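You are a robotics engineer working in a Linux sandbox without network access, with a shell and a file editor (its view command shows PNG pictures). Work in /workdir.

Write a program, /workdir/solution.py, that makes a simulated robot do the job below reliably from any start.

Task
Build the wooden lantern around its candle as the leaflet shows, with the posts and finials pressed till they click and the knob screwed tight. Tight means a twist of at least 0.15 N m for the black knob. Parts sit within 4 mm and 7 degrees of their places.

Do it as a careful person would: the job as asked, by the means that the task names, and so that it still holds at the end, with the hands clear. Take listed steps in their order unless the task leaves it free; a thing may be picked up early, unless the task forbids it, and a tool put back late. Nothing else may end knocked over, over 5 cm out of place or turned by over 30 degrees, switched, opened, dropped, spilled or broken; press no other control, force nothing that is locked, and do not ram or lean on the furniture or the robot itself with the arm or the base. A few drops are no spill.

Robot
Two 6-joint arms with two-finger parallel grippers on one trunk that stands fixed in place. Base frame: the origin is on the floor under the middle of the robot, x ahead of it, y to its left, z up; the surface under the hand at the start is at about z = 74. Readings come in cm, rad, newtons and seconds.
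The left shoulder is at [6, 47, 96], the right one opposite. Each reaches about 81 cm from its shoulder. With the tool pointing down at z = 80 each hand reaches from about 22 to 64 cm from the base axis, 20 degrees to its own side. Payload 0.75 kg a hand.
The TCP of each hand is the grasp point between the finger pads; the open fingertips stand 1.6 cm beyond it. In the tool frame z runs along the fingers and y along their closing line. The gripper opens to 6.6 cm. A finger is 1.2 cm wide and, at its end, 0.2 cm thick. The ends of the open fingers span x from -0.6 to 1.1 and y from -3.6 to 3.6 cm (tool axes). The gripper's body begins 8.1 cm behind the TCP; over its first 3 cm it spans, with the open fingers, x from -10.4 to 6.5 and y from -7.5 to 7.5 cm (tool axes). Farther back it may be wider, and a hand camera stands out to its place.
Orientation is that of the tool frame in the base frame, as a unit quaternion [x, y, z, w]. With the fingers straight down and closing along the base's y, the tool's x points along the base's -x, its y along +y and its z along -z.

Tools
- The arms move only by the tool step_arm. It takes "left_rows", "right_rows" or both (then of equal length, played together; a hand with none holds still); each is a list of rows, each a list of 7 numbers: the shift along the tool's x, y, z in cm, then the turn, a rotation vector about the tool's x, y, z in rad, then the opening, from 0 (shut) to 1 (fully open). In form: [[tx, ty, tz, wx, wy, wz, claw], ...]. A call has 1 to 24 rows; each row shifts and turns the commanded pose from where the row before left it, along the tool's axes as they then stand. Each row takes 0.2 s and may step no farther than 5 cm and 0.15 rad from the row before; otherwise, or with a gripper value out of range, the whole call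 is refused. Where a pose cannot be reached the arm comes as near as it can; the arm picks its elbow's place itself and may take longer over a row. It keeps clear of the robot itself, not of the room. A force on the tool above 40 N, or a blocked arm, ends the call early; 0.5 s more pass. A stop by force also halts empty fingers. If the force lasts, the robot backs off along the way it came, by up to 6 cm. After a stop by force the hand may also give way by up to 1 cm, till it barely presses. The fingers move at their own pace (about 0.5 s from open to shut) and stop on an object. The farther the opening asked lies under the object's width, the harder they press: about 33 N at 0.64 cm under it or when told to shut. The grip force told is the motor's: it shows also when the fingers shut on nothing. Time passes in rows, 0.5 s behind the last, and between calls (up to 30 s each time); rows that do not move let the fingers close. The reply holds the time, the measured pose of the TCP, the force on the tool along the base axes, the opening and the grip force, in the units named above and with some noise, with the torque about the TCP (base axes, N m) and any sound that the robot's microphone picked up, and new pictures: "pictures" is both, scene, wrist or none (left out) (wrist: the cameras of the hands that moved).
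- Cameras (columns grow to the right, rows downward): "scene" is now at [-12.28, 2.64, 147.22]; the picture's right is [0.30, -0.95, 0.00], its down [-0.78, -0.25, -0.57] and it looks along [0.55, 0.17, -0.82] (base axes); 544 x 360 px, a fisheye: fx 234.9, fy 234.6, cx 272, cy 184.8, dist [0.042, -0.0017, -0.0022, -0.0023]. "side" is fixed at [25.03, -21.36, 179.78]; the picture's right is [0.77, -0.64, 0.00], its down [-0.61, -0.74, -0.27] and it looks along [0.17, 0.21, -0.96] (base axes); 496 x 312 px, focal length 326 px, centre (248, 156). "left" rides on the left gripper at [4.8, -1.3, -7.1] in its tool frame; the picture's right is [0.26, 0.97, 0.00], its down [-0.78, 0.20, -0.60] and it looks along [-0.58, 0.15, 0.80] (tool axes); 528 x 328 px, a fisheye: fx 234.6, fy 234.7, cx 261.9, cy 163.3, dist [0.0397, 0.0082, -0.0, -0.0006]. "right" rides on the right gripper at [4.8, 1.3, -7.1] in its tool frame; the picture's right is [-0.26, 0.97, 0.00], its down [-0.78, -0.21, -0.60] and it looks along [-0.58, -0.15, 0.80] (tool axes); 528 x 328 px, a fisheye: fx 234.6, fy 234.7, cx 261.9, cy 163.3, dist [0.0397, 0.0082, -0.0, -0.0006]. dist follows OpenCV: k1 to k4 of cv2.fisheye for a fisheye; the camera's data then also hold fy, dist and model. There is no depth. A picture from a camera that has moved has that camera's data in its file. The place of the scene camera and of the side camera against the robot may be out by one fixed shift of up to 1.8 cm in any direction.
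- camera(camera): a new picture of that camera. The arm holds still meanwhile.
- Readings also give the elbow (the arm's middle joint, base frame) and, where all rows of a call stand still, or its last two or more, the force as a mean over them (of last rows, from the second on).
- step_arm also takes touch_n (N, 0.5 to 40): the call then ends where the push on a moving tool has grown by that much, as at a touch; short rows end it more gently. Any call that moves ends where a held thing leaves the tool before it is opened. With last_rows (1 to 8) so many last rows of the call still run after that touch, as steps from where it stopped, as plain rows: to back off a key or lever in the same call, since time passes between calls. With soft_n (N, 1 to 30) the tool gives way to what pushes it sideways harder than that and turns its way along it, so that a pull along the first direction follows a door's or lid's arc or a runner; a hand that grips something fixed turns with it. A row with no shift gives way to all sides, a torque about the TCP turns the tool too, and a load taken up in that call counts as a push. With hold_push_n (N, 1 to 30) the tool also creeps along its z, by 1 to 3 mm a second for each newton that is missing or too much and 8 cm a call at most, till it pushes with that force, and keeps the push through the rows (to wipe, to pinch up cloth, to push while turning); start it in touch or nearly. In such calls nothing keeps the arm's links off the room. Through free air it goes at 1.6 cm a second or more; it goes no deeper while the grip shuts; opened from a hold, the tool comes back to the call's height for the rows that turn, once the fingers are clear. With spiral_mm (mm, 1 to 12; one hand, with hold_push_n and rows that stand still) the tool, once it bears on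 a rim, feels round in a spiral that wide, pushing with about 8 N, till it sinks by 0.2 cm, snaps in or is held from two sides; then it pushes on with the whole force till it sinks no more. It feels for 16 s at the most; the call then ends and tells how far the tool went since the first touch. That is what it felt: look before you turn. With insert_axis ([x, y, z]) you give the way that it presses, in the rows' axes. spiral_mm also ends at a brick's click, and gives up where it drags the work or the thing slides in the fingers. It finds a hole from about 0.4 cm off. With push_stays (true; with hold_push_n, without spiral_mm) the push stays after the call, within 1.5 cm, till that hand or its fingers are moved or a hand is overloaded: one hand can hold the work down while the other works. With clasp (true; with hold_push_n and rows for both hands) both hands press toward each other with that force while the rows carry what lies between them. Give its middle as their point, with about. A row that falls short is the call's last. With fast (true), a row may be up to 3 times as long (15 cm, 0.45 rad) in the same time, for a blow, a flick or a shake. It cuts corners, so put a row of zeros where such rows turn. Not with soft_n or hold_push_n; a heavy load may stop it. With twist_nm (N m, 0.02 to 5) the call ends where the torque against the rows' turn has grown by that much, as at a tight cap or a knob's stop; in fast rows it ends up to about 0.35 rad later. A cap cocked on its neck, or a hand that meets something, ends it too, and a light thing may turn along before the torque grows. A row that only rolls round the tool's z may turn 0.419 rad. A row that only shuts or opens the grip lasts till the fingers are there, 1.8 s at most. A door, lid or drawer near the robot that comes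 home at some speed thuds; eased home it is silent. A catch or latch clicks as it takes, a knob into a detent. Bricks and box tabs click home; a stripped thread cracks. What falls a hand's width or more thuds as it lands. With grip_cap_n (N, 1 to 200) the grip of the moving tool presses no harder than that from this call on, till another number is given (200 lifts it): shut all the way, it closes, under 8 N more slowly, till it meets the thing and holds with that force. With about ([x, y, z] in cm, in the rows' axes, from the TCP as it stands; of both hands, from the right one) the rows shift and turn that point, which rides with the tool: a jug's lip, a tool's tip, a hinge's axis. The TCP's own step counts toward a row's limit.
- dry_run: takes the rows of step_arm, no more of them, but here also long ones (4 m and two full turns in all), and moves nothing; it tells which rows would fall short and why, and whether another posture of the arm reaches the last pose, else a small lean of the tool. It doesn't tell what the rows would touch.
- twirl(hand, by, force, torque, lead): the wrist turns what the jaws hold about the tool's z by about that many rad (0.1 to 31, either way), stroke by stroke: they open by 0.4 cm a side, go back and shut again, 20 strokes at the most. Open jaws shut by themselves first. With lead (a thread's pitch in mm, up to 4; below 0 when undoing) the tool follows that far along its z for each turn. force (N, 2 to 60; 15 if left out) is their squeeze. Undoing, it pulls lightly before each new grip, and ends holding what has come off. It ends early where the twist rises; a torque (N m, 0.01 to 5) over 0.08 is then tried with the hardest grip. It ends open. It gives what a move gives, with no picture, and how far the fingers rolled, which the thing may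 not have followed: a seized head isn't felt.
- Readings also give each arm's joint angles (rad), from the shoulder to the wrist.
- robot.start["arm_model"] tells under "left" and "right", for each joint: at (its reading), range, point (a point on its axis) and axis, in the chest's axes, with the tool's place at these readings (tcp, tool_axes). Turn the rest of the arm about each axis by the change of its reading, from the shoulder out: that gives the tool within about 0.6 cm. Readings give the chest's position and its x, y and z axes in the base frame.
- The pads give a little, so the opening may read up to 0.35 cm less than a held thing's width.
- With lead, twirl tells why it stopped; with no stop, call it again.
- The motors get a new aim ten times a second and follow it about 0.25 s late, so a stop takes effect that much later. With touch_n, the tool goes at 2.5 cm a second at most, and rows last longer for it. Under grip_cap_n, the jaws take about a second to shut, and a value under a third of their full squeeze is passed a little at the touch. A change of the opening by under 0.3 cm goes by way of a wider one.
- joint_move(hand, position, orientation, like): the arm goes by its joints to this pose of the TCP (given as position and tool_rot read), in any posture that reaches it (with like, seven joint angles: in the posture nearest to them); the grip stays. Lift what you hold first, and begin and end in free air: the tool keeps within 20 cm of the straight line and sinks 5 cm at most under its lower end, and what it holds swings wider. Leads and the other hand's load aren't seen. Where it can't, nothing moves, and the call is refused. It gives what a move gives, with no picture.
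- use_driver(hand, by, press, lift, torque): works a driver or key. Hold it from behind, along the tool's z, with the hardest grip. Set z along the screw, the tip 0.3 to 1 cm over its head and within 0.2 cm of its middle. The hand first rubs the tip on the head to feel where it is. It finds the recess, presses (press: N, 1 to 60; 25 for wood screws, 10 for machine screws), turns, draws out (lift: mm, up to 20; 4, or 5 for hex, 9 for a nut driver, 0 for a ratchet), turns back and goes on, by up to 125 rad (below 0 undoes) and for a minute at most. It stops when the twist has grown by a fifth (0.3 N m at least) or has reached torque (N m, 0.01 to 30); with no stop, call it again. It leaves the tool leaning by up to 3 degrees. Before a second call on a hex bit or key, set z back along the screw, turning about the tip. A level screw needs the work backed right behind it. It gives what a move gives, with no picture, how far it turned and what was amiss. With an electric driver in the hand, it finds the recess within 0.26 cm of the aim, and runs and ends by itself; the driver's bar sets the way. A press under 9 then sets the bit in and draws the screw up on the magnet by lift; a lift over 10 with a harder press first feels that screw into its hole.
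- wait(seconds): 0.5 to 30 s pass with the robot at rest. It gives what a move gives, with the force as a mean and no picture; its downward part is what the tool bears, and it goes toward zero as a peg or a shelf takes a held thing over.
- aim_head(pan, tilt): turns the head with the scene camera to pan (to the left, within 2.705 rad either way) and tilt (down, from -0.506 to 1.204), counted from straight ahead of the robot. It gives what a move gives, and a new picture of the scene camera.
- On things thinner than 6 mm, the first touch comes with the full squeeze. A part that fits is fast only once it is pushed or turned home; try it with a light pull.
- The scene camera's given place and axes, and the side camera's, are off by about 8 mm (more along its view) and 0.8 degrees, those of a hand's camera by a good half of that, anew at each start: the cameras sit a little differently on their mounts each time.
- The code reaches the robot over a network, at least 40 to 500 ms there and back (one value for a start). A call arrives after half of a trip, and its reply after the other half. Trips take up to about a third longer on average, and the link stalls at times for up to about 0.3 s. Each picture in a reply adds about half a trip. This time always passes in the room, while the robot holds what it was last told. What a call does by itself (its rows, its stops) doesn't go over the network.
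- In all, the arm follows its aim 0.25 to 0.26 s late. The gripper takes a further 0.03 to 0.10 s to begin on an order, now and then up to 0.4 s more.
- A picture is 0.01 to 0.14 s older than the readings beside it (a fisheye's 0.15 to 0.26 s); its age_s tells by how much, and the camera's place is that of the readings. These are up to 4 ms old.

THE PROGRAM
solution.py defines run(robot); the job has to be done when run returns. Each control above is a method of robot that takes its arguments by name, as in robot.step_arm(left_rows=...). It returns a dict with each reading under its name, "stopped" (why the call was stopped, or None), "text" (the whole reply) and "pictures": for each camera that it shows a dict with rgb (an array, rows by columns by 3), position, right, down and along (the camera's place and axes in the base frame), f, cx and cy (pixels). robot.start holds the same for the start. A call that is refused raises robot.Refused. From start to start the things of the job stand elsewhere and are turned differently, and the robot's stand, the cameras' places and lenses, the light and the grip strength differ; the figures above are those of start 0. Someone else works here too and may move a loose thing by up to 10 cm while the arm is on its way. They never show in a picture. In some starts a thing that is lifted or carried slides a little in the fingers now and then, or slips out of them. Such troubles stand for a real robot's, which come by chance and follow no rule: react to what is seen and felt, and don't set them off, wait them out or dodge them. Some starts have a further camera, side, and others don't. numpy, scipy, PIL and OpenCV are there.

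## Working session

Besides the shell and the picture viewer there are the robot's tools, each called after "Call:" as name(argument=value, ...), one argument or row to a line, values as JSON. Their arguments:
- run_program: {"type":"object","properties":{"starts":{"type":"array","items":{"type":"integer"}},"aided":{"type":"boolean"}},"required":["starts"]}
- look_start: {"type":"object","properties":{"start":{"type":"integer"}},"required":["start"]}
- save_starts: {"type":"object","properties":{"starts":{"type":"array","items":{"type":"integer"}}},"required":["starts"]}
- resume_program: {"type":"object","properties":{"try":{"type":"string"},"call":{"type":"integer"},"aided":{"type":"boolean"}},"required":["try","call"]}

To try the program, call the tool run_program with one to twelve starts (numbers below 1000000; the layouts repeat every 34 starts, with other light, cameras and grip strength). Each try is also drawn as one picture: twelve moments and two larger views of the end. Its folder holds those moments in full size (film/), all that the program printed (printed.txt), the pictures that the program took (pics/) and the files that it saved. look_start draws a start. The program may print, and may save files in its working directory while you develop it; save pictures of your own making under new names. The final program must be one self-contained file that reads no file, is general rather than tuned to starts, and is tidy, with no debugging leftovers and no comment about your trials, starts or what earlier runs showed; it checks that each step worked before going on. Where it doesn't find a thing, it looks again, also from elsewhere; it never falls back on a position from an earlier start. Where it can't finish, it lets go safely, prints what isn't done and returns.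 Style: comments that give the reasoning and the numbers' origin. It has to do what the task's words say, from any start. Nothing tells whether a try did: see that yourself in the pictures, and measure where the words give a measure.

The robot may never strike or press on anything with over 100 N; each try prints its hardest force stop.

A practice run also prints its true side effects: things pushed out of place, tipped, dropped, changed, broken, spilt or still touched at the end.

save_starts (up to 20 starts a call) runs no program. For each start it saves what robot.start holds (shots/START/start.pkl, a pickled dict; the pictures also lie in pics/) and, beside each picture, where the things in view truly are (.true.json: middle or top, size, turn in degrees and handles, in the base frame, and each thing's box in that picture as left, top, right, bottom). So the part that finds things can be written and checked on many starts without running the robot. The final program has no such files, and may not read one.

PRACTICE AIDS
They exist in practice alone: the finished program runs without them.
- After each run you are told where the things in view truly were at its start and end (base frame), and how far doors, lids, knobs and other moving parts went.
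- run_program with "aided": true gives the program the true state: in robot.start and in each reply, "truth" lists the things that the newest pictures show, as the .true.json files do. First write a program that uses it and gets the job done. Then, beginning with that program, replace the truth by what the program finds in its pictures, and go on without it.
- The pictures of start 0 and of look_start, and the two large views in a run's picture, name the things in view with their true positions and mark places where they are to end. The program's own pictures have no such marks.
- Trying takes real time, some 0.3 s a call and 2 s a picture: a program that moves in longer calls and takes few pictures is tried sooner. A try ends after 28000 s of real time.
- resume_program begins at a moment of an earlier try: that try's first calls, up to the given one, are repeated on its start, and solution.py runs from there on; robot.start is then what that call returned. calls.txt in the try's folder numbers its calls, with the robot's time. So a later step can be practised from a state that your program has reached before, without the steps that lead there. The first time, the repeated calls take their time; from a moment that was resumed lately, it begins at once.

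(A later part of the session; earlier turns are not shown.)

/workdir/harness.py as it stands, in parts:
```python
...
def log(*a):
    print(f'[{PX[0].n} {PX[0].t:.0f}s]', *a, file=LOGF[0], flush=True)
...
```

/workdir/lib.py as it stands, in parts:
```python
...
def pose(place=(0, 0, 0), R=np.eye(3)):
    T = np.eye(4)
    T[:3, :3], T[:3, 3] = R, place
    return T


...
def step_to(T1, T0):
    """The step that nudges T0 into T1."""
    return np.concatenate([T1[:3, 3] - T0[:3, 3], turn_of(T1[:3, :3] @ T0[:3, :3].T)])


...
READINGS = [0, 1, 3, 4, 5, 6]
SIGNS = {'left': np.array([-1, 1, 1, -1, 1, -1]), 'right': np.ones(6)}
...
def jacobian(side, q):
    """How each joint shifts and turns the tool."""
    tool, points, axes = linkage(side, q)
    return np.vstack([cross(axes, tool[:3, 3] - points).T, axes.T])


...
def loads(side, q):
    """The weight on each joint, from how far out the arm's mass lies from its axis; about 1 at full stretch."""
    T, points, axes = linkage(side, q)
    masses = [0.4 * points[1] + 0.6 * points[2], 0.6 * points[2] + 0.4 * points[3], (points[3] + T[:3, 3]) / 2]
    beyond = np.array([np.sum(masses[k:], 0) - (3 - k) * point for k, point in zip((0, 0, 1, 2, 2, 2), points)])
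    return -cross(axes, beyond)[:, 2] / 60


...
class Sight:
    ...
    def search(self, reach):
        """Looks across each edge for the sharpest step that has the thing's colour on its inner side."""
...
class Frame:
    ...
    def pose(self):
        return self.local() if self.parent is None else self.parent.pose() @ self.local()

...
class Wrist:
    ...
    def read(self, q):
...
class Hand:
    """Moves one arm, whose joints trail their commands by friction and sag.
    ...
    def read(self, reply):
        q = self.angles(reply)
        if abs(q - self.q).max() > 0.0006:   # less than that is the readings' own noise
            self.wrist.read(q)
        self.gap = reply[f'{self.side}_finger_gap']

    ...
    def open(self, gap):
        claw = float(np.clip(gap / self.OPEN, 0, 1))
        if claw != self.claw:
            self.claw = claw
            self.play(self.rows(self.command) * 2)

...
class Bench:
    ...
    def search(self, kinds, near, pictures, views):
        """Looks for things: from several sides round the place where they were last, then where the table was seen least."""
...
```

```bash
cd /workdir; cat x.sh; cat lg.py; ls runs | tail -14; for s in 38 65 60 63 43; do echo == $s; grep -n "press\| X \|heard\|=====" runs/021_start$s/log.txt | grep -B8 -A3 "not clicked" | head -30 | cut -c1-150; done
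```

```text
cd /workdir; date +%T; d=$(ls -d runs/* | tail -1); echo $d; grep "${1:- X \|Error\|Trouble\| plan }" $d/log.txt | sed 's/  */ /g; s/\[ /\[/g; s/^\[\([0-9]*\) [0-9]*s\]/\1/; s/\b0\././g'
# lg.py START[:RUN] [from-regex] [n]: compact log
import sys,re
from see import rd
t=open(rd(sys.argv[1])+'/log.txt').read().split('\n'); k=0
if len(sys.argv)>2: k=next(i for i,l in enumerate(t) if re.search(sys.argv[2],l))
out=[]
for l in t[k:]:
    if l.startswith('  ') and 'Trouble' not in l and '--tb' not in sys.argv: continue
    l=re.sub(r'(?<![0-9])0\.','.',re.sub(r' +',' ',l)).replace('[ ','[').replace(' ]',']').replace('look ','').replace('-. ','0 ')
    l=re.sub(r'^\[(\d+) \d+s\]',r'\1',l)
    if out and re.match(r'\d+ [lr] ',l) and re.match(r'\d+ [lr] ',out[-1]) and 'miss' in l and 'miss' in out[-1] and int(l.split()[0])==int(out[-1].split()[0])+1:
        out[-1]=out[-1].split(' miss')[0]+' '+l.split(' ',1)[1]
    else: out.append(l[:330])
print('\n'.join(out[:int(sys.argv[3]) if len(sys.argv)>3 else 999]))
020_start66
020_start67
021_start38
021_start40
021_start43
021_start51
021_start52
021_start55
021_start60
021_start63
021_start64
021_start65
021_start66
021_start67
== 38
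63:[122 310s] ===== post cpu 63 min 9
72:[138 344s]  X  new Trouble('the right hand has no clear way') < step add transfer put travel way
97:[163 397s] ===== post cpu 93 min 11
130:[204 480s] press 8 z 82.91 gap 1.89
131:[205 482s] press 14 z 82.89 gap 1.89
132:[206 483s] press 20 z 82.87 gap 1.89
133:[207 485s] press 26 z 82.82 gap 1.89
134:[208 487s] press 0 z 82.87 gap 1.89
138:[213 493s]  X  new Trouble('the post has not clicked') < step add
139:[217 512s] ===== post cpu 113 min 15
150:[234 548s] press 8 z 82.99 gap 1.92
151:[235 549s] press 14 z 82.97 gap 1.92
152:[236 551s] press 20 z 82.86 gap 1.93
153:[237 552s] press 26 z 82.82 gap 1.93
154:[238 554s] press 0 z 82.85 gap 1.92
158:[243 560s]  X  new Trouble('the post has not clicked') < step add
159:[243 560s] ===== post cpu 117 min 16
170:[259 591s] press 8 z 83.20 gap 1.9
171:[260 592s] press 14 z 83.19 gap 1.9
172:[261 594s] press 20 z 83.18 gap 1.9
173:[262 596s] press 26 z 83.05 gap 1.9
174:[263 598s] press 0 z 83.09 gap 1.89
178:[268 604s]  X  new Trouble('the post has not clicked') < step add
179:[271 621s] ===== post cpu 123 min 17
191:[287 658s] press 8 z 83.12 gap 1.95
192:[288 660s] press 14 z 83.11 gap 1.95
193:[289 661s] press 20 z 83.06 gap 1.93
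194:[290 663s] press 26 z 82.96 gap 1.93
195:[291 665s] press 0 z 83.00 gap 1.93
199:[296 671s]  X  new Trouble('the post has not clicked') < step add
== 65
108:[177 372s] ===== post cpu 70 min 11
126:[204 431s]    ! step_arm ['heard: snap']
133:[211 438s] ===== post cpu 81 min 12
155:[243 496s] press 8 z 83.34 gap 1.93
156:[244 497s] press 14 z 83.32 gap 1.93
157:[245 499s] press 20 z 82.78 gap 1.94
158:[246 500s] press 26 z 81.31 gap 1.94
159:[247 502s] press 0 z 81.33 gap 1.94
163:[252 507s]  X  new Trouble('the post has not clicked') < step add
164:[252 507s] ===== post cpu 91 min 14
169:[261 527s]    ! step_arm ['heard: pop']
177:[267 532s] press 8 z 83.24 gap 1.94
178:[268 534s] press 14 z 83.18 gap 1.95
179:[269 535s] press 20 z 82.43 gap 1.97
180:[270 536s] press 26 z 82.39 gap 1.93
181:[271 538s] press 0 z 82.41 gap 1.93
185:[276 544s]  X  new Trouble('the post has not clicked') < step add
186:[280 560s] ===== panel cpu 99 min 15
234:[337 654s] ===== panel cpu 114 min 19
265:[378 729s] ===== panel cpu 125 min 21
== 60
82:[128 257s] press 8 z 83.47 gap 1.87
83:[129 258s] press 0 z 83.51 gap 1.87
87:[134 264s] ===== post cpu 54 min 9
125:[181 328s] press 8 z 83.13 gap 1.91
126:[182 329s] press 14 z 83.11 gap 1.91
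127:[183 331s] press 20 z 83.10 gap 1.91
128:[184 332s] press 26 z 82.13 gap 1.94
129:[185 334s] press 0 z 82.25 gap 1.9
133:[190 339s]  X  new Trouble('the post has not clicked') < step add
134:[190 339s] ===== post cpu 64 min 11
145:[207 378s] press 8 z 83.19 gap 1.94
146:[208 379s] press 14 z 83.20 gap 1.94
147:[209 380s] press 20 z 83.12 gap 1.94
148:[210 382s] press 26 z 83.03 gap 1.94
149:[211 383s] press 0 z 83.01 gap 1.94
153:[216 388s]  X  new Trouble('the post has not clicked') < step add
154:[220 406s] ===== post cpu 78 min 13
165:[237 436s] press 8 z 83.21 gap 1.94
166:[238 437s] press 14 z 83.21 gap 1.94
167:[239 439s] press 20 z 83.18 gap 1.94
168:[240 440s] press 26 z 83.01 gap 1.91
169:[241 442s] press 0 z 82.97 gap 1.9
173:[246 447s]  X  new Trouble('the post has not clicked') < step add
174:[246 447s] ===== post cpu 84 min 14
185:[260 463s] press 8 z 83.31 gap 1.91
186:[261 464s] press 14 z 83.30 gap 1.91
187:[262 465s] press 20 z 83.25 gap 1.91
188:[263 467s] press 26 z 83.17 gap 1.91
189:[264 468s] press 0 z 83.13 gap 1.9
193:[269 474s]  X  new Trouble('the post has not clicked') < step add
== 63
161:[254 518s] ===== post cpu 115 min 15
178:[280 574s]    ! step_arm ['heard: snap']
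185:[287 580s] ===== post cpu 126 min 17
203:[313 632s] press 8 z 83.12 gap 1.9
204:[314 634s] press 14 z 83.13 gap 1.9
205:[315 635s] press 20 z 83.09 gap 1.9
206:[316 637s] press 26 z 82.53 gap 1.9
207:[317 638s] press 0 z 82.52 gap 1.9
211:[322 644s]  X  new Trouble('the post has not clicked') < step add
212:[322 644s] ===== post cpu 135 min 19
223:[337 664s] press 8 z 83.19 gap 1.95
224:[338 666s] press 14 z 83.20 gap 1.95
225:[339 667s] press 20 z 83.12 gap 1.96
226:[340 668s] press 26 z 82.61 gap 1.96
227:[341 670s] press 0 z 82.59 gap 1.95
231:[346 676s]  X  new Trouble('the post has not clicked') < step add
232:[350 694s] ===== post cpu 140 min 20
243:[367 725s] press 8 z 83.20 gap 1.93
244:[368 726s] press 14 z 83.20 gap 1.93
245:[369 728s] press 20 z 83.11 gap 1.96
246:[370 729s] press 26 z 82.71 gap 1.96
247:[371 730s] press 0 z 82.68 gap 1.94
251:[376 736s]  X  new Trouble('the post has not clicked') < step add
252:[376 736s] ===== post cpu 145 min 21
264:[392 754s] press 8 z 83.26 gap 1.9
265:[393 755s] press 14 z 83.25 gap 1.9
266:[394 757s] press 20 z 83.21 gap 1.9
267:[395 758s] press 26 z 82.69 gap 1.96
268:[396 760s] press 0 z 82.67 gap 1.95
272:[401 765s]  X  new Trouble('the post has not clicked') < step add
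== 43
62:[118 268s] ===== dish cpu 53 min 8
106:[168 337s] ===== candle cpu 67 min 11
125:[194 376s] ===== post cpu 75 min 12
150:[226 429s] press 8 z 83.27 gap 1.91
151:[227 430s] press 14 z 83.26 gap 1.91
152:[228 432s] press 20 z 83.25 gap 1.91
153:[229 433s] press 26 z 82.30 gap 1.94
154:[230 434s] press 0 z 82.29 gap 1.93
158:[235 440s]  X  new Trouble('the post has not clicked') < step add
159:[235 440s] ===== post cpu 87 min 14
171:[252 462s] press 8 z 83.44 gap 1.92
172:[253 463s] press 14 z 83.44 gap 1.92
173:[254 465s] press 20 z 82.94 gap 1.93
174:[255 466s] press 26 z 81.89 gap 1.92
175:[256 468s] press 0 z 81.85 gap 1.92
179:[261 473s]  X  new Trouble('the post has not clicked') < step add
180:[265 488s] ===== post cpu 94 min 15
185:[276 512s]    ! step_arm ['heard: pop']
189:[279 514s]    ! step_arm ['heard: snap']
```

```bash
cd /workdir; cat see.py | head -40; sed -n 133,186p runs/021_start65/log.txt | cut -c1-170
```

```text
# see.py START[:RUN] call call ... [--raw] [--crop=x0,y0,x1,y1] [--sc=2] [--cols=2]: pictures with the fitted edges
import sys,pickle,glob,os,cv2,numpy as np
from PIL import Image
from tools import sheet
def rd(a):
    s,_,n=a.partition(':'); return sorted(glob.glob(f'/workdir/runs/{"%03d"%int(n) if n else "*"}_start{s}'))[-1]
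def stream(f):
    f=open(f,'rb'); out=[]
    while True:
        try: out.append(pickle.load(f))
        except Exception: return out
def first(d): return int(open(d+'/log.txt').readline()[1:].split()[0])
def pics(d):
    L=stream(d+'/log.pkl'); n0=first(d); out={}
    for c in('left','right','scene','side'):
        F=sorted(glob.glob(f'{d}/pics/*_{c}.png'),key=lambda f:int(os.path.basename(f).split('_')[0])); use=[k for k,e in enumerate(L) if c in e[2]['pictures']]
        for k,f in zip(use[::-1],F[::-1]): out.setdefault(n0+k,{})[c]=f
    return L,n0,out
if __name__=='__main__':
    o=dict(a[2:].partition('=')[::2] for a in sys.argv if a.startswith('--')); A=[a for a in sys.argv[1:] if not a.startswith('--')]
    ims=[]; lab=[]; sc=float(o.get('sc',1.5))
    for a in A:
        if a[0]=='s' or a is A[0]: d=rd(a.lstrip('s')); L,n0,P=pics(d); D={e[0]:e for e in stream(d+'/dots.pkl')}; continue
        n=int(a); f=list(P[n].values())[0]; im=np.array(Image.open(f).convert('RGB')); h,w=im.shape[:2]
        if 'gamma' in o: im=(255*(im/255)**float(o['gamma'])).astype(np.uint8)
        im=cv2.resize(im,None,fx=sc,fy=sc,interpolation=cv2.INTER_CUBIC)
        if n in D and 'raw' not in o:
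            free=np.unpackbits(D[n][3])[:h*w].reshape(h,w); cs,_=cv2.findContours(cv2.resize(free,None,fx=sc,fy=sc,interpolation=0),cv2.RETR_LIST,cv2.CHAIN_APPROX_SIMPLE); cv2.drawContours(im,cs,-1,(90,90,255),1)
            for u,v,g in D[n][2]: cv2.circle(im,(int(((u+.5)*sc-.5)*16),int(((v+.5)*sc-.5)*16)),14,(0,255,255) if g else (255,0,0),-1,cv2.LINE_AA,4)
        if 'crop' in o: x0,y0,x1,y1=(int(float(v)*sc) for v in o['crop'].split(',')); im=im[y0:y1,x0:x1]
        ims.append(im); lab.append(n)
    sheet(ims,int(o.get('cols',2)),'/workdir/v/a.png',1,lab)
[211 438s] ===== post cpu 81 min 12
[211 438s] plan post left cost 1.9 tilt 0.6 open 3.4 lean 0.00 [65.3  15.75 74.53] -> [34.91  0.69 74.91] q [ 0.99  0.87  0.41  0.81 -0.85] [ 0.7   1.42  0.68  0.93 -1.66
[215 455s] look l 0.88 post 0.90/89 off [  0.03   0.04 -10.93]
[218 458s] look l 0.89 post 0.89/91 off [ 0.06  0.17 -8.06]
[220 462s] look l 0.83 post 0.79/80 off [0.35 0.05 0.01]
[222 464s] look l 0.85 post 0.86/80 off [0.25 0.12 0.14]
[224 466s] look l 0.85 post 0.81/84 off [ 0.09  0.17 -0.08]
[225 468s] shut 1.94
[227 470s] look l 0.89 post 0.84/36  in -4,7,-10
[230 480s] look l 0.84 post 0.85/36 miss -11,-37,237/-13,-13,6 in -8,12,-26
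[231 480s] look r 0.86 post 0.65/48 miss -20,-37,242/-14,6,3 in -3,5,-7
[232 484s] hover 0 miss -11,-4,130/0,2,-3 aim 0,0
[233 484s] look l 0.86 post 0.88/36 miss -13,-6,131/-1,2,-1 in -3,5,-8
[234 484s] look r 0.86 post 0.61/51 miss -15,-6,132/-1,4,-2 in -3,4,-6
[235 488s] hover 1 miss 8,7,114/0,2,2 aim 0,0
[236 488s] look l 0.87 post 0.88/37 miss 6,4,113/-1,2,3 in -3,5,-7
[237 488s] look r 0.89 post 0.68/51 miss 5,4,114/-1,4,1 in -3,4,-5
[238 491s] sink 0.55 up -0.13 miss 0,1,62/0,5,2
[239 492s] sink 0.70 up 0.05 miss 7,-3,10/0,3,0
[240 493s] sink 0.25 up 0.25 miss 19,-9,5/-1,0,-4
[241 493s] look l 0.86 post 0.85/36 miss -1,-2,6/10,21,-1 in 11,-7,16
[242 493s] look r 0.85 post 0.64/53 miss -2,-1,6/9,23,-7 in 13,-8,18
[243 496s] press 8 z 83.34 gap 1.93
[244 497s] press 14 z 83.32 gap 1.93
[245 499s] press 20 z 82.78 gap 1.94
[246 500s] press 26 z 81.31 gap 1.94
[247 502s] press 0 z 81.33 gap 1.94
[251 507s] look l 0.84 post 0.82/84 
[252 507s] look r 0.83 post 0.50/72 
[252 507s] left post miss -5,-1,-4/1,-7,40
[252 507s]  X  new Trouble('the post has not clicked') < step add
[252 507s] ===== post cpu 91 min 14
[252 507s] plan post left cost 0.0 tilt 0.1 open 3.4 lean 0.00 [34.77  0.81 74.87] -> [34.82  0.81 74.9 ] q [ 0.75  1.2  -0.08  1.11  0.5 ] [ 0.76  1.19 -0.09  1.12  0.55
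[255 518s] look l 0.88 post 0.66/62 off [ -0.01   0.08 -11.03]
[258 522s] look l 0.91 post 0.83/72 off [-0.09 -0.12 -8.02]
[260 525s] look l 0.83 post 0.60/67 off [ 0.03  0.02 -0.02]
[261 527s]    ! step_arm ['heard: pop']
[261 527s] shut 1.94
[262 527s] look l 0.94 post 0.89/27 miss -9,11,-5/0,1,47 in 2,0,3
[263 527s] trace post 0.67 -41,0,58,0,-91,1
[263 527s] look r 0.86 post 0.63/27 miss -6,-35,-58/-83,-2,37 in -39,58,-80
[264 530s] sink 0.01 up -0.03 miss -6,-35,-58/-83,-2,37
[265 530s] look l 0.89 post 0.75/31 miss -8,6,-59/-16,-4,41 in 1,54,-13
[266 530s] look r 0.85 post 0.63/27 miss -7,3,-58/-20,-6,34 in -2,54,-17
[267 532s] press 8 z 83.24 gap 1.94
[268 534s] press 14 z 83.18 gap 1.95
[269 535s] press 20 z 82.43 gap 1.97
[270 536s] press 26 z 82.39 gap 1.93
[271 538s] press 0 z 82.41 gap 1.93
[275 544s] look l 0.91 post 0.87/78 off [ 0.38  0.02 -8.31]
[276 544s] look r 0.83 post 0.61/77 
[276 544s] left post miss -1,1,4/-3,-2,25
[276 544s]  X  new Trouble('the post has not clicked') < step add
[280 560s] ===== panel cpu 99 min 15
```

```bash
cd /workdir; cat > u30.py <<'E'
import pickle,sys,re
def load(p):
    L=[];f=open(p,'rb')
    while True:
        try: L.append(pickle.load(f))
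        except Exception: return L
if __name__=='__main__':
  L=load('runs/021_start65/log.pkl')
  for i in range(238,250):
    n,k,r,ex=L[i]
    print(i,n,r.get('time'),r.get('stopped'),r.get('left_ft_force'),r.get('right_ft_force'),[l for l in r['text'].split('\n') if not l.startswith(('time','left_','right_','chest','head'))], list(r.keys())[-6:] if i==238 else '')
E
python u30.py; sed -n 236,250p runs/021_start65/calls.txt | cut -c1-200
```

```text
238 step_arm 490.7 None [-2.2, 3.1, 1.1] [-0.5, 0.2, 1.0] ["left joints allow a turn about the tool's z of: [4.538, -1.396]"] ["left joints allow a turn about the tool's z of", 'chest position', 'chest axes', 'head pan, tilt', 'truth', 'pictures']
239 step_arm 492.2 None [-0.2, -1.1, 4.6] [-0.4, -0.8, 0.8] ["left joints allow a turn about the tool's z of: [4.712, -1.396]"] 
240 step_arm 493.3 None [-1.7, 1.4, 5.9] [0.0, -0.4, 0.5] ["left joints allow a turn about the tool's z of: [4.712, -1.396]"] 
241 camera None None None None ['taken'] 
242 camera None None None None ['taken'] 
243 step_arm 495.8 None [-3.7, 7.2, 14.1] [-0.1, 0.0, 1.2] ["left joints allow a turn about the tool's z of: [4.712, -1.396]"] 
244 step_arm 497.3 None [-0.3, -0.9, 18.6] [0.7, 0.7, 0.2] ["left joints allow a turn about the tool's z of: [4.712, -1.396]"] 
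245 step_arm 498.8 None [2.0, -3.9, 20.0] [0.4, 0.7, 0.1] ["left joints allow a turn about the tool's z of: [4.712, -1.396]"] 
246 step_arm 500.3 None [2.8, -5.4, 16.5] [-0.5, 0.6, 0.4] ["left joints allow a turn about the tool's z of: [4.712, -1.396]"] 
247 step_arm 501.7 None [-1.8, 4.3, -1.1] [0.0, -0.2, 0.3] ["left joints allow a turn about the tool's z of: [4.712, -1.396]"] 
248 step_arm 502.8 None [-1.8, 5.1, -1.1] [-0.3, 0.0, 0.0] ["left joints allow a turn about the tool's z of: [4.712, -1.396]"] 
249 step_arm 505.9 None [1.1, -0.6, -4.2] [-0.7, -0.6, 1.0] ["left joints allow a turn about the tool's z of: [4.538, -1.396]"] 
236 487.9 s camera
237 488.5 s camera
238 490.7 s step_arm
239 492.2 s step_arm
240 493.3 s step_arm
241 493.4 s camera
242 494.0 s camera
243 495.8 s step_arm
244 497.3 s step_arm
245 498.8 s step_arm
246 500.3 s step_arm
247 501.7 s step_arm
248 502.8 s step_arm
249 505.9 s step_arm
250 507.2 s step_arm
```

```bash
cd /workdir; cat > u31.py <<'E'
import glob,re,sys
kind=sys.argv[1]
for d in sorted(glob.glob('runs/02[01]_*')):
    t=open(d+'/log.txt').read().split('\n'); cur=None; out=[]
    for l in t:
        if '=====' in l:
            if out and cur==kind: print(d[5:], ' '.join(out[-int(sys.argv[2]):]))
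            cur=l.split('===== ')[1].split(' cpu')[0]; out=[]
        m=re.match(r'\[(\d+) ',l)
        if 'plan ' in l: out.append('PLAN'+re.search(r'tilt (\S+)',l)[1])
        elif '] sink' in l:
            mm=re.search(r'sink (\S+) up (\S+) miss \S+?,\S+?,(\S+?)/',l)
            if mm: out.append(f's{mm[1].lstrip("0")}>{mm[3]}')
        elif 'heard' in l: out.append(re.search(r'heard: ([a-z, ]*)',l)[1].upper()+'@'+m[1])
        elif '] press' in l: out.append('p'+l.split()[3]+':'+l.split()[5][1:])
        elif ' X ' in l: out.append('XX')
        elif '] look r' in l or '] look l' in l:
            if out and out[-1]!='L': out.append('L')
E
python u31.py post 12 | cut -c1-190
```

```text
021_start38 PLAN1.1 L XX L
021_start38 L s.57>86 s.70>25 s.26>20 L p8:2.91 p14:2.89 p20:2.87 p26:2.82 p0:2.87 L XX
021_start38 PLAN0.0 L s.21>-10 L p8:2.99 p14:2.97 p20:2.86 p26:2.82 p0:2.85 L XX
021_start38 PLAN0.0 L s.13>-6 L p8:3.20 p14:3.19 p20:3.18 p26:3.05 p0:3.09 L XX
021_start38 PLAN0.0 L s.38>7 L p8:3.12 p14:3.11 p20:3.06 p26:2.96 p0:3.00 L XX
021_start38 PLAN0.0 L POP@309 L SNAP@312 s.09>11 L
021_start38 L s.57>111 L s.55>87 L s.70>15 s.26>12 L SNAP@360 p8:3.19 p0:3.25 L
021_start40 PLAN0.7 L s.56>77 s.70>20 SNAP@190 s.26>9 L
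021_start40 PLAN0.4 L s.65>75 s.70>13 SNAP@221 s.26>5 L
021_start40 PLAN0.4 L s.60>58 s.70>19 SNAP@253 s.26>10 L
021_start40 PLAN0.6 L s.53>118 L s.56>76 s.70>15 SNAP@295 s.25>10 L
021_start43 s.63>86 L s.70>19 s.24>17 L p8:3.27 p14:3.26 p20:3.25 p26:2.30 p0:2.29 L XX
021_start43 PLAN0.3 L s.28>9 L p8:3.44 p14:3.44 p20:2.94 p26:1.89 p0:1.85 L XX
021_start43 PLAN0.3 L POP@276 L SNAP@279 s.35>8 L
021_start43 PLAN0.1 L s.64>83 s.70>11 SNAP@311 s.25>-4 L
021_start43 PLAN0.2 L s.53>73 s.70>16 SNAP@342 s.26>8 L
021_start60 L s.57>88 L s.54>86 L s.70>19 s.25>18 L SNAP@128 p8:3.47 p0:3.51 L
021_start60 L s.59>82 s.70>21 s.24>12 L p8:3.13 p14:3.11 p20:3.10 p26:2.13 p0:2.25 L XX
021_start60 PLAN0.0 L s.24>3 L p8:3.19 p14:3.20 p20:3.12 p26:3.03 p0:3.01 L XX
021_start60 PLAN0.0 L s.23>-4 L p8:3.21 p14:3.21 p20:3.18 p26:3.01 p0:2.97 L XX
021_start60 PLAN0.0 L s.23>5 L p8:3.31 p14:3.30 p20:3.25 p26:3.17 p0:3.13 L XX
021_start60 PLAN0.0 L s.24>3 L p8:3.25 p14:3.25 p20:3.19 p26:3.10 p0:3.09 L XX
021_start60 PLAN0.0 L s.19>4 L p8:3.27 p14:3.28 p20:3.23 p26:3.11 p0:3.08 L XX
021_start63 PLAN0.2 L s.55>81 s.70>19 s.27>17 L SNAP@248 p8:3.22 p0:3.23 L
021_start63 PLAN0.0 L s.54>80 s.70>19 SNAP@280 s.25>8 L
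021_start63 L s.68>76 s.70>12 s.24>11 L p8:3.12 p14:3.13 p20:3.09 p26:2.53 p0:2.52 L XX
021_start63 PLAN0.0 L s.23>4 L p8:3.19 p14:3.20 p20:3.12 p26:2.61 p0:2.59 L XX
021_start63 PLAN0.0 L s.28>4 L p8:3.20 p14:3.20 p20:3.11 p26:2.71 p0:2.68 L XX
021_start63 PLAN0.0 L s.27>9 L p8:3.26 p14:3.25 p20:3.21 p26:2.69 p0:2.67 L XX
021_start65 PLAN0.8 L s.56>83 s.70>12 s.24>9 L SNAP@139 p8:3.20 p0:3.24 L
021_start65 PLAN0.5 L s.56>78 s.70>19 s.25>17 L SNAP@171 p8:3.27 p0:3.28 L
021_start65 PLAN0.5 L s.55>75 s.70>17 SNAP@204 s.25>10 L
021_start65 L s.55>62 s.70>10 s.25>5 L p8:3.34 p14:3.32 p20:2.78 p26:1.31 p0:1.33 L XX
021_start65 L POP@261 L s.01>-58 L p8:3.24 p14:3.18 p20:2.43 p26:2.39 p0:2.41 L XX
```

```bash
cd /workdir; python u31.py finial 22 | cut -c1-260
```

```text
021_start51 PLAN-0.5 L s.52>79 L s.59>19 SNAP@242 s.56>6 L
021_start51 PLAN-0.4 L s.55>35 SNAP@316 s.55>0 L
021_start51 PLAN0.2 L s.56>32 SNAP@354 s.55>10 L
021_start51 PLAN0.0 L s.55>31 SNAP@394 s.54>5 L
021_start52 PLAN-0.5 L s.55>58 L s.56>48 L s.54>40 L SNAP@257 p8:7.16 POP@258 p0:7.17 L XX
021_start52 PLAN0.0 L SNAP@276 s.41>4 L
021_start52 s.56>57 L s.56>54 L s.55>58 L s.55>58 L s.54>57 L s.55>55 L s.53>52 L s.54>55 L s.53>53 L s.52>63 L XX L
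021_start55 PLAN-0.2 L s.70>42 s.10>41 L PLAN0.3 L s.56>32 SNAP@312 s.54>-3 L
021_start55 PLAN-0.2 L s.70>29 s.10>29 L PLAN0.4 L s.57>37 SNAP@447 s.55>-2 L
021_start55 PLAN0.2 L s.55>39 s.56>8 L p8:7.30 p14:7.29 p20:7.29 SNAP@485 p26:7.28 POP@486 p0:7.34 L XX
021_start64 PLAN0.1 L s.57>25 s.56>4 L p8:7.30 p14:7.30 p20:7.30 p26:7.26 p0:7.33 POP@227 L XX
021_start64 PLAN0.0 L SNAP@239 L s.31>8 L
021_start64 PLAN-0.3 L s.52>37 SNAP@562 s.55>22 L
021_start64 PLAN0.1 L s.56>41 s.56>2 L p8:7.19 p14:7.18 p20:7.17 p26:7.14 p0:7.21 L XX
021_start64 PLAN0.1 L SNAP@614 s.45>2 L
021_start64 PLAN-0.2 L XX
021_start64 PLAN-0.2 L XX
021_start66 PLAN0.2 L s.56>43 s.55>4 L p8:7.35 p14:7.35 SNAP@205 p20:7.29 POP@206 p0:7.40 L XX
021_start66 PLAN0.2 L s.29>6 L SNAP@225 p8:7.41 p0:7.45 L
021_start66 PLAN0.8 L s.53>74 L s.57>50 L SNAP@321 s.55>-1 L
021_start66 PLAN0.3 L s.59>32 s.55>4 L p8:7.43 POP@352 p14:7.42 SNAP@353 p20:7.40 POP@354 p0:7.49 L XX
021_start66 PLAN0.0 L SNAP@371 s.32>1 L
021_start66 PLAN-0.2 L SNAP@398 s.68>33 s.55>23 L
021_start67 PLAN0.3 L s.57>31 SNAP@214 s.56>6 L
021_start67 PLAN0.4 L s.55>24 s.56>-20 L p8:7.42 p14:7.37 p20:7.35 XX L
021_start67 PLAN0.4 L s.55>38 s.55>-22 L p8:7.42 p14:6.46 p20:6.36 p26:6.34 p0:6.42 L XX
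021_start67 PLAN-0.2 L s.57>37 s.57>23 L p8:8.19 p14:7.85 p20:7.82 p26:7.76 p0:7.84 L XX
021_start67 PLAN0.0 L XX
021_start67 PLAN0.0 L s.66>26 s.56>14 L p8:7.81 p14:7.61 p20:7.60 p26:7.58 p0:7.67 L XX
```

```bash
cd /workdir; cat > u32.py <<'E'
import sys,numpy as np,re
from u30 import load
import lib
from lib import *
np.set_printoptions(precision=2,suppress=True,linewidth=200)
def show(s,a,b,run='021'):
    d=f'runs/{run}_start{s}'; L=load(d+'/log.pkl'); print('==',s); T0=None
    for i in range(a,b+1):
        n,k,r,ex=L[i]
        if n=='camera': print(i,'cam'); continue
        side='left' if 'left_rows' in k or k.get('hand')=='left' else 'right'
        q=np.array(r[side+'_joint angles'])[READINGS]*SIGNS[side]; cmd=ex[side][0]
        T=pose(r[side+'_position'],Rotation.from_quat(r[side+'_tool_rot']).as_matrix()); T0=T if T0 is None else T0
        J=jacobian(side,q); J[:3]/=100
        lead=Hand.SAG[0]+Hand.SAG[1]*loads(side,q)+ex[side][2][:,0]
        W=np.linalg.solve(J.T,(cmd-q-lead)*Hand.STIFFNESS)
        fin=[t for t in r.get('truth',[]) if 0]
        print(i,side[0],'d',(step_to(T,T0)*[10,10,10,1000,1000,1000]).round(1),'lag',((cmd-q-lead)*1000).round(0),'W',W,'F',r[side+'_ft_force'],r[side+'_torque'],r[side+'_finger_gap'],re.findall('heard: (.*)',r['text']))
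if __name__=='__main__':
    for a in sys.argv[1:]:
        s,x,y=map(int,a.split(',')); show(s,x,y)
E
python u32.py 52,254,259 55,479,487 66,200,207 66,348,355
```

```text
== 52
254 r d [0. 0. 0. 0. 0. 0.] lag [-2. 24. -0.  1.  3.  4.] W [ 14.71  25.83 -11.55  -4.5    1.79  -1.81] F [-2.2, -2.2, 5.7] [-0.09, 0.11, -0.05] 1.68 []
255 cam
256 cam
257 r d [ 0.4  0.2 -0.2  3.1 -3.6  0.9] lag [-1. 37. 15. 11.  9. -1.] W [  9.3   16.37 -14.64  -3.48   1.99  -1.15] F [-0.9, -2.0, 13.5] [0.14, -0.12, 0.1] 1.68 ['snap']
258 r d [ 0.3  0.4 -0.1  4.5 -3.1  3.2] lag [ 1.  1. -1. -1.  3.  2.] W [ 2.46  5.48  0.48 -1.57  0.58 -0.67] F [1.8, 4.6, 1.5] [0.11, 0.0, 0.0] 1.68 ['pop']
259 r d [ 0.3  0.4  0.   4.5 -3.1  3.2] lag [ 1.  1. -1. -1.  3.  2.] W [ 2.46  5.48  0.48 -1.57  0.58 -0.67] F [-2.7, -3.0, -0.8] [0.14, -0.06, 0.05] 3.09 []
== 55
479 r d [0. 0. 0. 0. 0. 0.] lag [-0. 20.  5.  5. -6. -4.] W [  3.54   5.16 -12.2    0.72   0.16   0.19] F [-0.1, -2.1, 5.5] [-0.22, 0.08, 0.02] 1.7 []
480 cam
481 cam
482 r d [ 0.5  0.1 -0.8  1.  -1.7 -0.1] lag [-1. 34. 13.  2.  8.  0.] W [  8.14  13.16 -13.37  -3.33   2.26   0.02] F [-1.5, -1.5, 11.9] [0.09, 0.01, -0.01] 1.7 []
483 r d [ 0.5  0.1 -0.9  0.2 -4.7  2.3] lag [-2. 48. 23.  3.  7. -1.] W [  5.82   8.89 -20.83  -1.92   1.5    0.08] F [-0.6, -0.1, 20.0] [-0.13, 0.21, 0.03] 1.7 []
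484 r d [ 0.5  0.1 -1.1  2.9 -5.5  2.4] lag [-1. 61. 29.  2.  6. -1.] W [  6.41  10.15 -27.38  -1.95   1.39   0.05] F [0.7, 1.1, 26.2] [-0.21, 0.1, 0.0] 1.7 []
485 r d [ 0.6  0.2 -1.1  2.9 -5.5  2.4] lag [-1. 74. 38.  1.  9. -0.] W [  5.47   8.85 -33.02  -1.88   1.18  -0.  ] F [4.0, 6.4, 34.1] [-0.37, 0.24, 0.01] 1.7 ['snap']
486 r d [ 0.4  0.1 -0.6  1.2 -6.5  2.2] lag [-1.  2. -1.  1. -1. -2.] W [ 2.28  3.32 -1.24 -0.43  0.48  0.08] F [-1.9, -3.7, 0.8] [0.16, -0.05, -0.07] 1.7 ['pop']
487 r d [ 0.6  0.3 -0.3  2.3 -8.1  0.4] lag [-1.  2. -0.  1. -1. -2.] W [ 1.38  1.84 -1.27 -0.14  0.3   0.09] F [-3.0, -4.3, -1.1] [0.16, -0.06, -0.01] 3.07 []
== 66
200 r d [0. 0. 0. 0. 0. 0.] lag [ 1. 21.  5.  4. -4. -5.] W [  7.76  -1.55 -11.52   0.48   0.15   0.22] F [0.9, -0.2, 4.9] [0.04, 0.26, 0.03] 1.66 []
201 cam
202 cam
203 r d [ 0.3 -0.2 -0.6  2.  -4.   0.3] lag [-0. 33. 15. -4. 10.  2.] W [ 12.42  -1.93 -12.76   0.27   3.73  -0.1 ] F [-0.7, -0.2, 14.3] [0.08, -0.09, 0.01] 1.66 []
204 r d [ 0.3 -0.3 -0.7  2.2 -4.  -1.7] lag [ 1. 47. 24. -0.  7. -0.] W [  7.76  -1.25 -20.97   0.3    1.74   0.02] F [6.2, -0.6, 17.5] [0.02, 0.27, 0.02] 1.66 []
205 r d [ 0.3 -0.3 -1.3  4.2 -6.2 -1.4] lag [ 1. 61. 30. -4. 11.  4.] W [ 13.18  -1.9  -25.86   0.23   3.45  -0.13] F [0.3, 0.2, 25.4] [-0.14, -0.01, -0.01] 1.66 ['snap']
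206 r d [ 0.2 -0.1 -0.1  8.2 -4.  -1. ] lag [ 1.  1.  0. -5. -3.  2.] W [-0.97  0.69 -1.93 -0.75 -0.84 -0.2 ] F [-0.9, 0.6, 2.3] [-0.09, 0.13, 0.0] 1.66 ['pop']
207 r d [  1.3   0.5   0.2   3.9 -10.2   0.6] lag [-1.  1.  0. -3. -0.  2.] W [ 0.97 -0.01 -0.85 -0.33  0.12 -0.12] F [3.3, 0.4, -0.9] [0.09, 0.16, -0.03] 3.08 []
== 66
348 r d [0. 0. 0. 0. 0. 0.] lag [-1. 20.  1. -1. -7. -5.] W [ 10.2   -2.87 -12.95   0.62   1.04   0.24] F [-1.6, 0.5, 7.4] [0.01, 0.23, 0.06] 1.71 []
349 cam
350 cam
351 r d [ 0.1 -0.2 -0.4  0.4 -2.6 -2.1] lag [ 0. 32.  9. -5.  1.  0.] W [ 13.2   -3.95 -16.01   1.16   3.28   0.57] F [7.3, -2.3, 13.9] [0.0, 0.19, 0.07] 1.71 []
352 r d [ 0.  -0.3 -0.5  0.9 -5.2 -4.1] lag [ -0.  42.  16. -10.  -5.   0.] W [  7.13  -2.13 -23.05   0.37   1.41   0.27] F [6.1, -0.6, 20.4] [0.04, 0.15, 0.06] 1.71 ['pop']
353 r d [ 0.  -0.4 -0.7 -1.1 -8.6 -4.4] lag [  1.  55.  18. -15.  -1.   2.] W [ 17.48  -5.22 -28.3    1.11   4.35   0.8 ] F [4.3, -0.4, 25.3] [-0.17, -0.03, 0.06] 1.7 ['snap']
354 r d [ 0.  -0.1  0.2  3.1 -8.6 -7.5] lag [ 0.  2. -1. -3. -1.  0.] W [ 3.74 -1.08 -1.51  0.03  0.69  0.15] F [6.5, -2.1, 2.8] [0.07, 0.16, -0.03] 1.69 ['pop']
355 r d [  0.4   0.6   0.5   2.1 -10.3  -7.6] lag [-2.  2. -1. -3. -1. -2.] W [ 3.63 -1.39 -1.53  0.11  0.65  0.17] F [3.3, -0.2, 0.3] [0.08, 0.15, -0.03] 3.13 []
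```

```bash
cd /workdir; python lg.py 52 "=== bead" 60 | cut -c1-200
```

```text
283 ===== bead cpu 93 min 16
283 plan bead left cost 4.1 tilt .7 open 3.7 lean .00 [34.46 21.29 74.47] -> [37.45 1.81 79.15] q [.65 1.86 .79 1.03 -2.43] [.92 1.09 -.76 1.26 1.91]
286 l .78 bead .43/29 off [.3 -.17 -11.4] LOW pane .00/18
289 l .65 bead .29/42 off [.02 -.14 -2.33]
289 X step Missing('the bead is not where it was') < step step add transfer begin take approach
292 ===== bead cpu 99 min 16
294 l .89 
294 found 1 of 1 [('bea', 34.7, 21.7)]
294 plan bead left cost 3.9 tilt .7 open 3.7 lean .00 [34.68 21.66 74.5] -> [37.45 1.81 79.14] q [.59 2.02 1. .86 -2.41] [.92 1.09 -.76 1.26 1.9]
296 l .84 bead .44/30 off [.22 -.07 -10.83]
299 l .71 bead .53/42 off [.03 -.04 -2.27]
301 l .68 bead .63/42 off [.03 .07 .11]
302 shut 2.26
304 trace bead .66 38,0,-43,0,114,0
304 l .75 bead .68/28 in 38,-42,117
308 l .83 bead .68/28 r .87 bead .00/0 miss -33,31,374/8,2,0 in 41,-43,118
310 hover 0 miss -17,6,270/7,2,0 aim 0,0
311 hover 1 miss 9,-2,286/-1,-3,0 aim 0,0
312 l .84 bead .72/28 r .89 bead .00/0 miss 9,-4,288/-4,4,0 in 41,-43,111
314 hover 2 miss 12,-5,298/2,-4,0 aim 0,0
315 l .84 bead .69/29 r .89 bead .00/0 miss 9,-6,297/2,0,0 in 40,-43,108
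317 hover 3 miss 0,5,282/-1,2,0 aim 0,0
318 l .84 bead .65/29 r .89 bead .00/0 miss 0,5,283/-1,4,0 in 40,-43,106
320 sink .55 up .32 miss 5,5,265/-4,3,0
321 l .86 bead .70/29 r .89 bead .00/0 miss 5,5,267/-3,11,0 in 40,-43,101
323 hover 4 miss -4,5,289/0,0,0 aim -2,-3
324 l .86 bead .67/29 r .89 bead .00/0 miss -4,4,287/0,9,0 in 40,-43,95
326 sink .52 up .36 miss 0,2,269/-3,15,0
327 l .86 bead .71/29 r .89 bead .00/0 miss 0,3,269/2,23,0 in 40,-43,92
329 hover 5 miss 5,1,296/-4,1,0 aim 2,-1
330 l .87 bead .81/29 r .88 bead .00/0 miss 4,0,298/0,11,0 in 39,-45,87
332 sink .58 up .33 miss 14,-4,266/0,9,0
333 l .88 bead .80/29 r .89 bead .00/0 miss 15,-2,268/2,19,0 in 40,-46,82
335 hover 6 miss -20,5,293/3,-2,0 aim -15,0
336 l .87 bead .77/29 r .88 bead .00/0 miss -21,5,292/6,9,0 in 40,-47,76
338 sink .53 up .33 miss -21,4,266/2,15,0
339 l .90 bead .80/29 r .89 bead .00/0 miss -18,6,270/9,11,0 in 40,-53,85
341 hover 7 miss 7,5,295/1,-2,0 aim -1,1
342 l .88 bead .88/28 r .88 bead .00/0 miss 8,5,295/1,2,0 in 40,-55,83
344 sink .55 up .36 miss 11,-2,269/-5,2,0
345 l .89 bead .91/28 r .89 bead .00/0 miss 13,1,271/-5,5,0 in 41,-56,80
347 hover 8 miss 3,5,289/-1,-1,0 aim -3,1
348 l .89 bead .85/29 r .88 bead .00/0 miss 2,3,287/0,3,0 in 41,-57,78
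350 sink .53 up .36 miss 3,-1,269/-4,10,0
351 l .88 bead .86/29 r .89 bead .00/0 miss 5,2,271/7,0,0 in 42,-62,92
353 hover 9 miss -6,-3,283/-2,-2,0 aim -11,-1
354 l .89 bead .88/27 r .88 bead .00/0 miss -3,-2,285/5,-8,0 in 42,-64,101
356 sink .57 up .36 miss -3,-1,269/4,0,0
357 l .88 bead .89/27 r .89 bead .00/0 miss -3,-3,271/8,-3,0 in 43,-66,105
359 hover 10 miss -8,4,290/1,-2,0 aim -13,-1
360 trace bead .69 46,0,-62,0,1,0
360 l .86 bead .68/28 r .88 bead .00/0 miss 52,75,302/79,-65,2 in 99,-143,205
362 hover 11 miss -18,-6,292/0,-3,0 aim -12,-1
363 l .85 bead .60/25 r .88 bead .00/0 miss -12,-1,291/25,-21,0 in 102,-148,236
365 sink .54 up -.35 miss -32,15,198/30,-7,0
366 sink .70 up -.16 miss -29,12,147/24,-10,0
367 sink 1.00 up -.14 miss -23,17,50/27,-12,0
368 sink .83 up .39 miss -17,2,18/20,-8,0
369 trace bead .59 -17,-1,24,0,-49,0
369 l .81 bead .68/15 r .88 bead .00/0 miss -54,-29,14/7,4,0 in 85,-123,218
```

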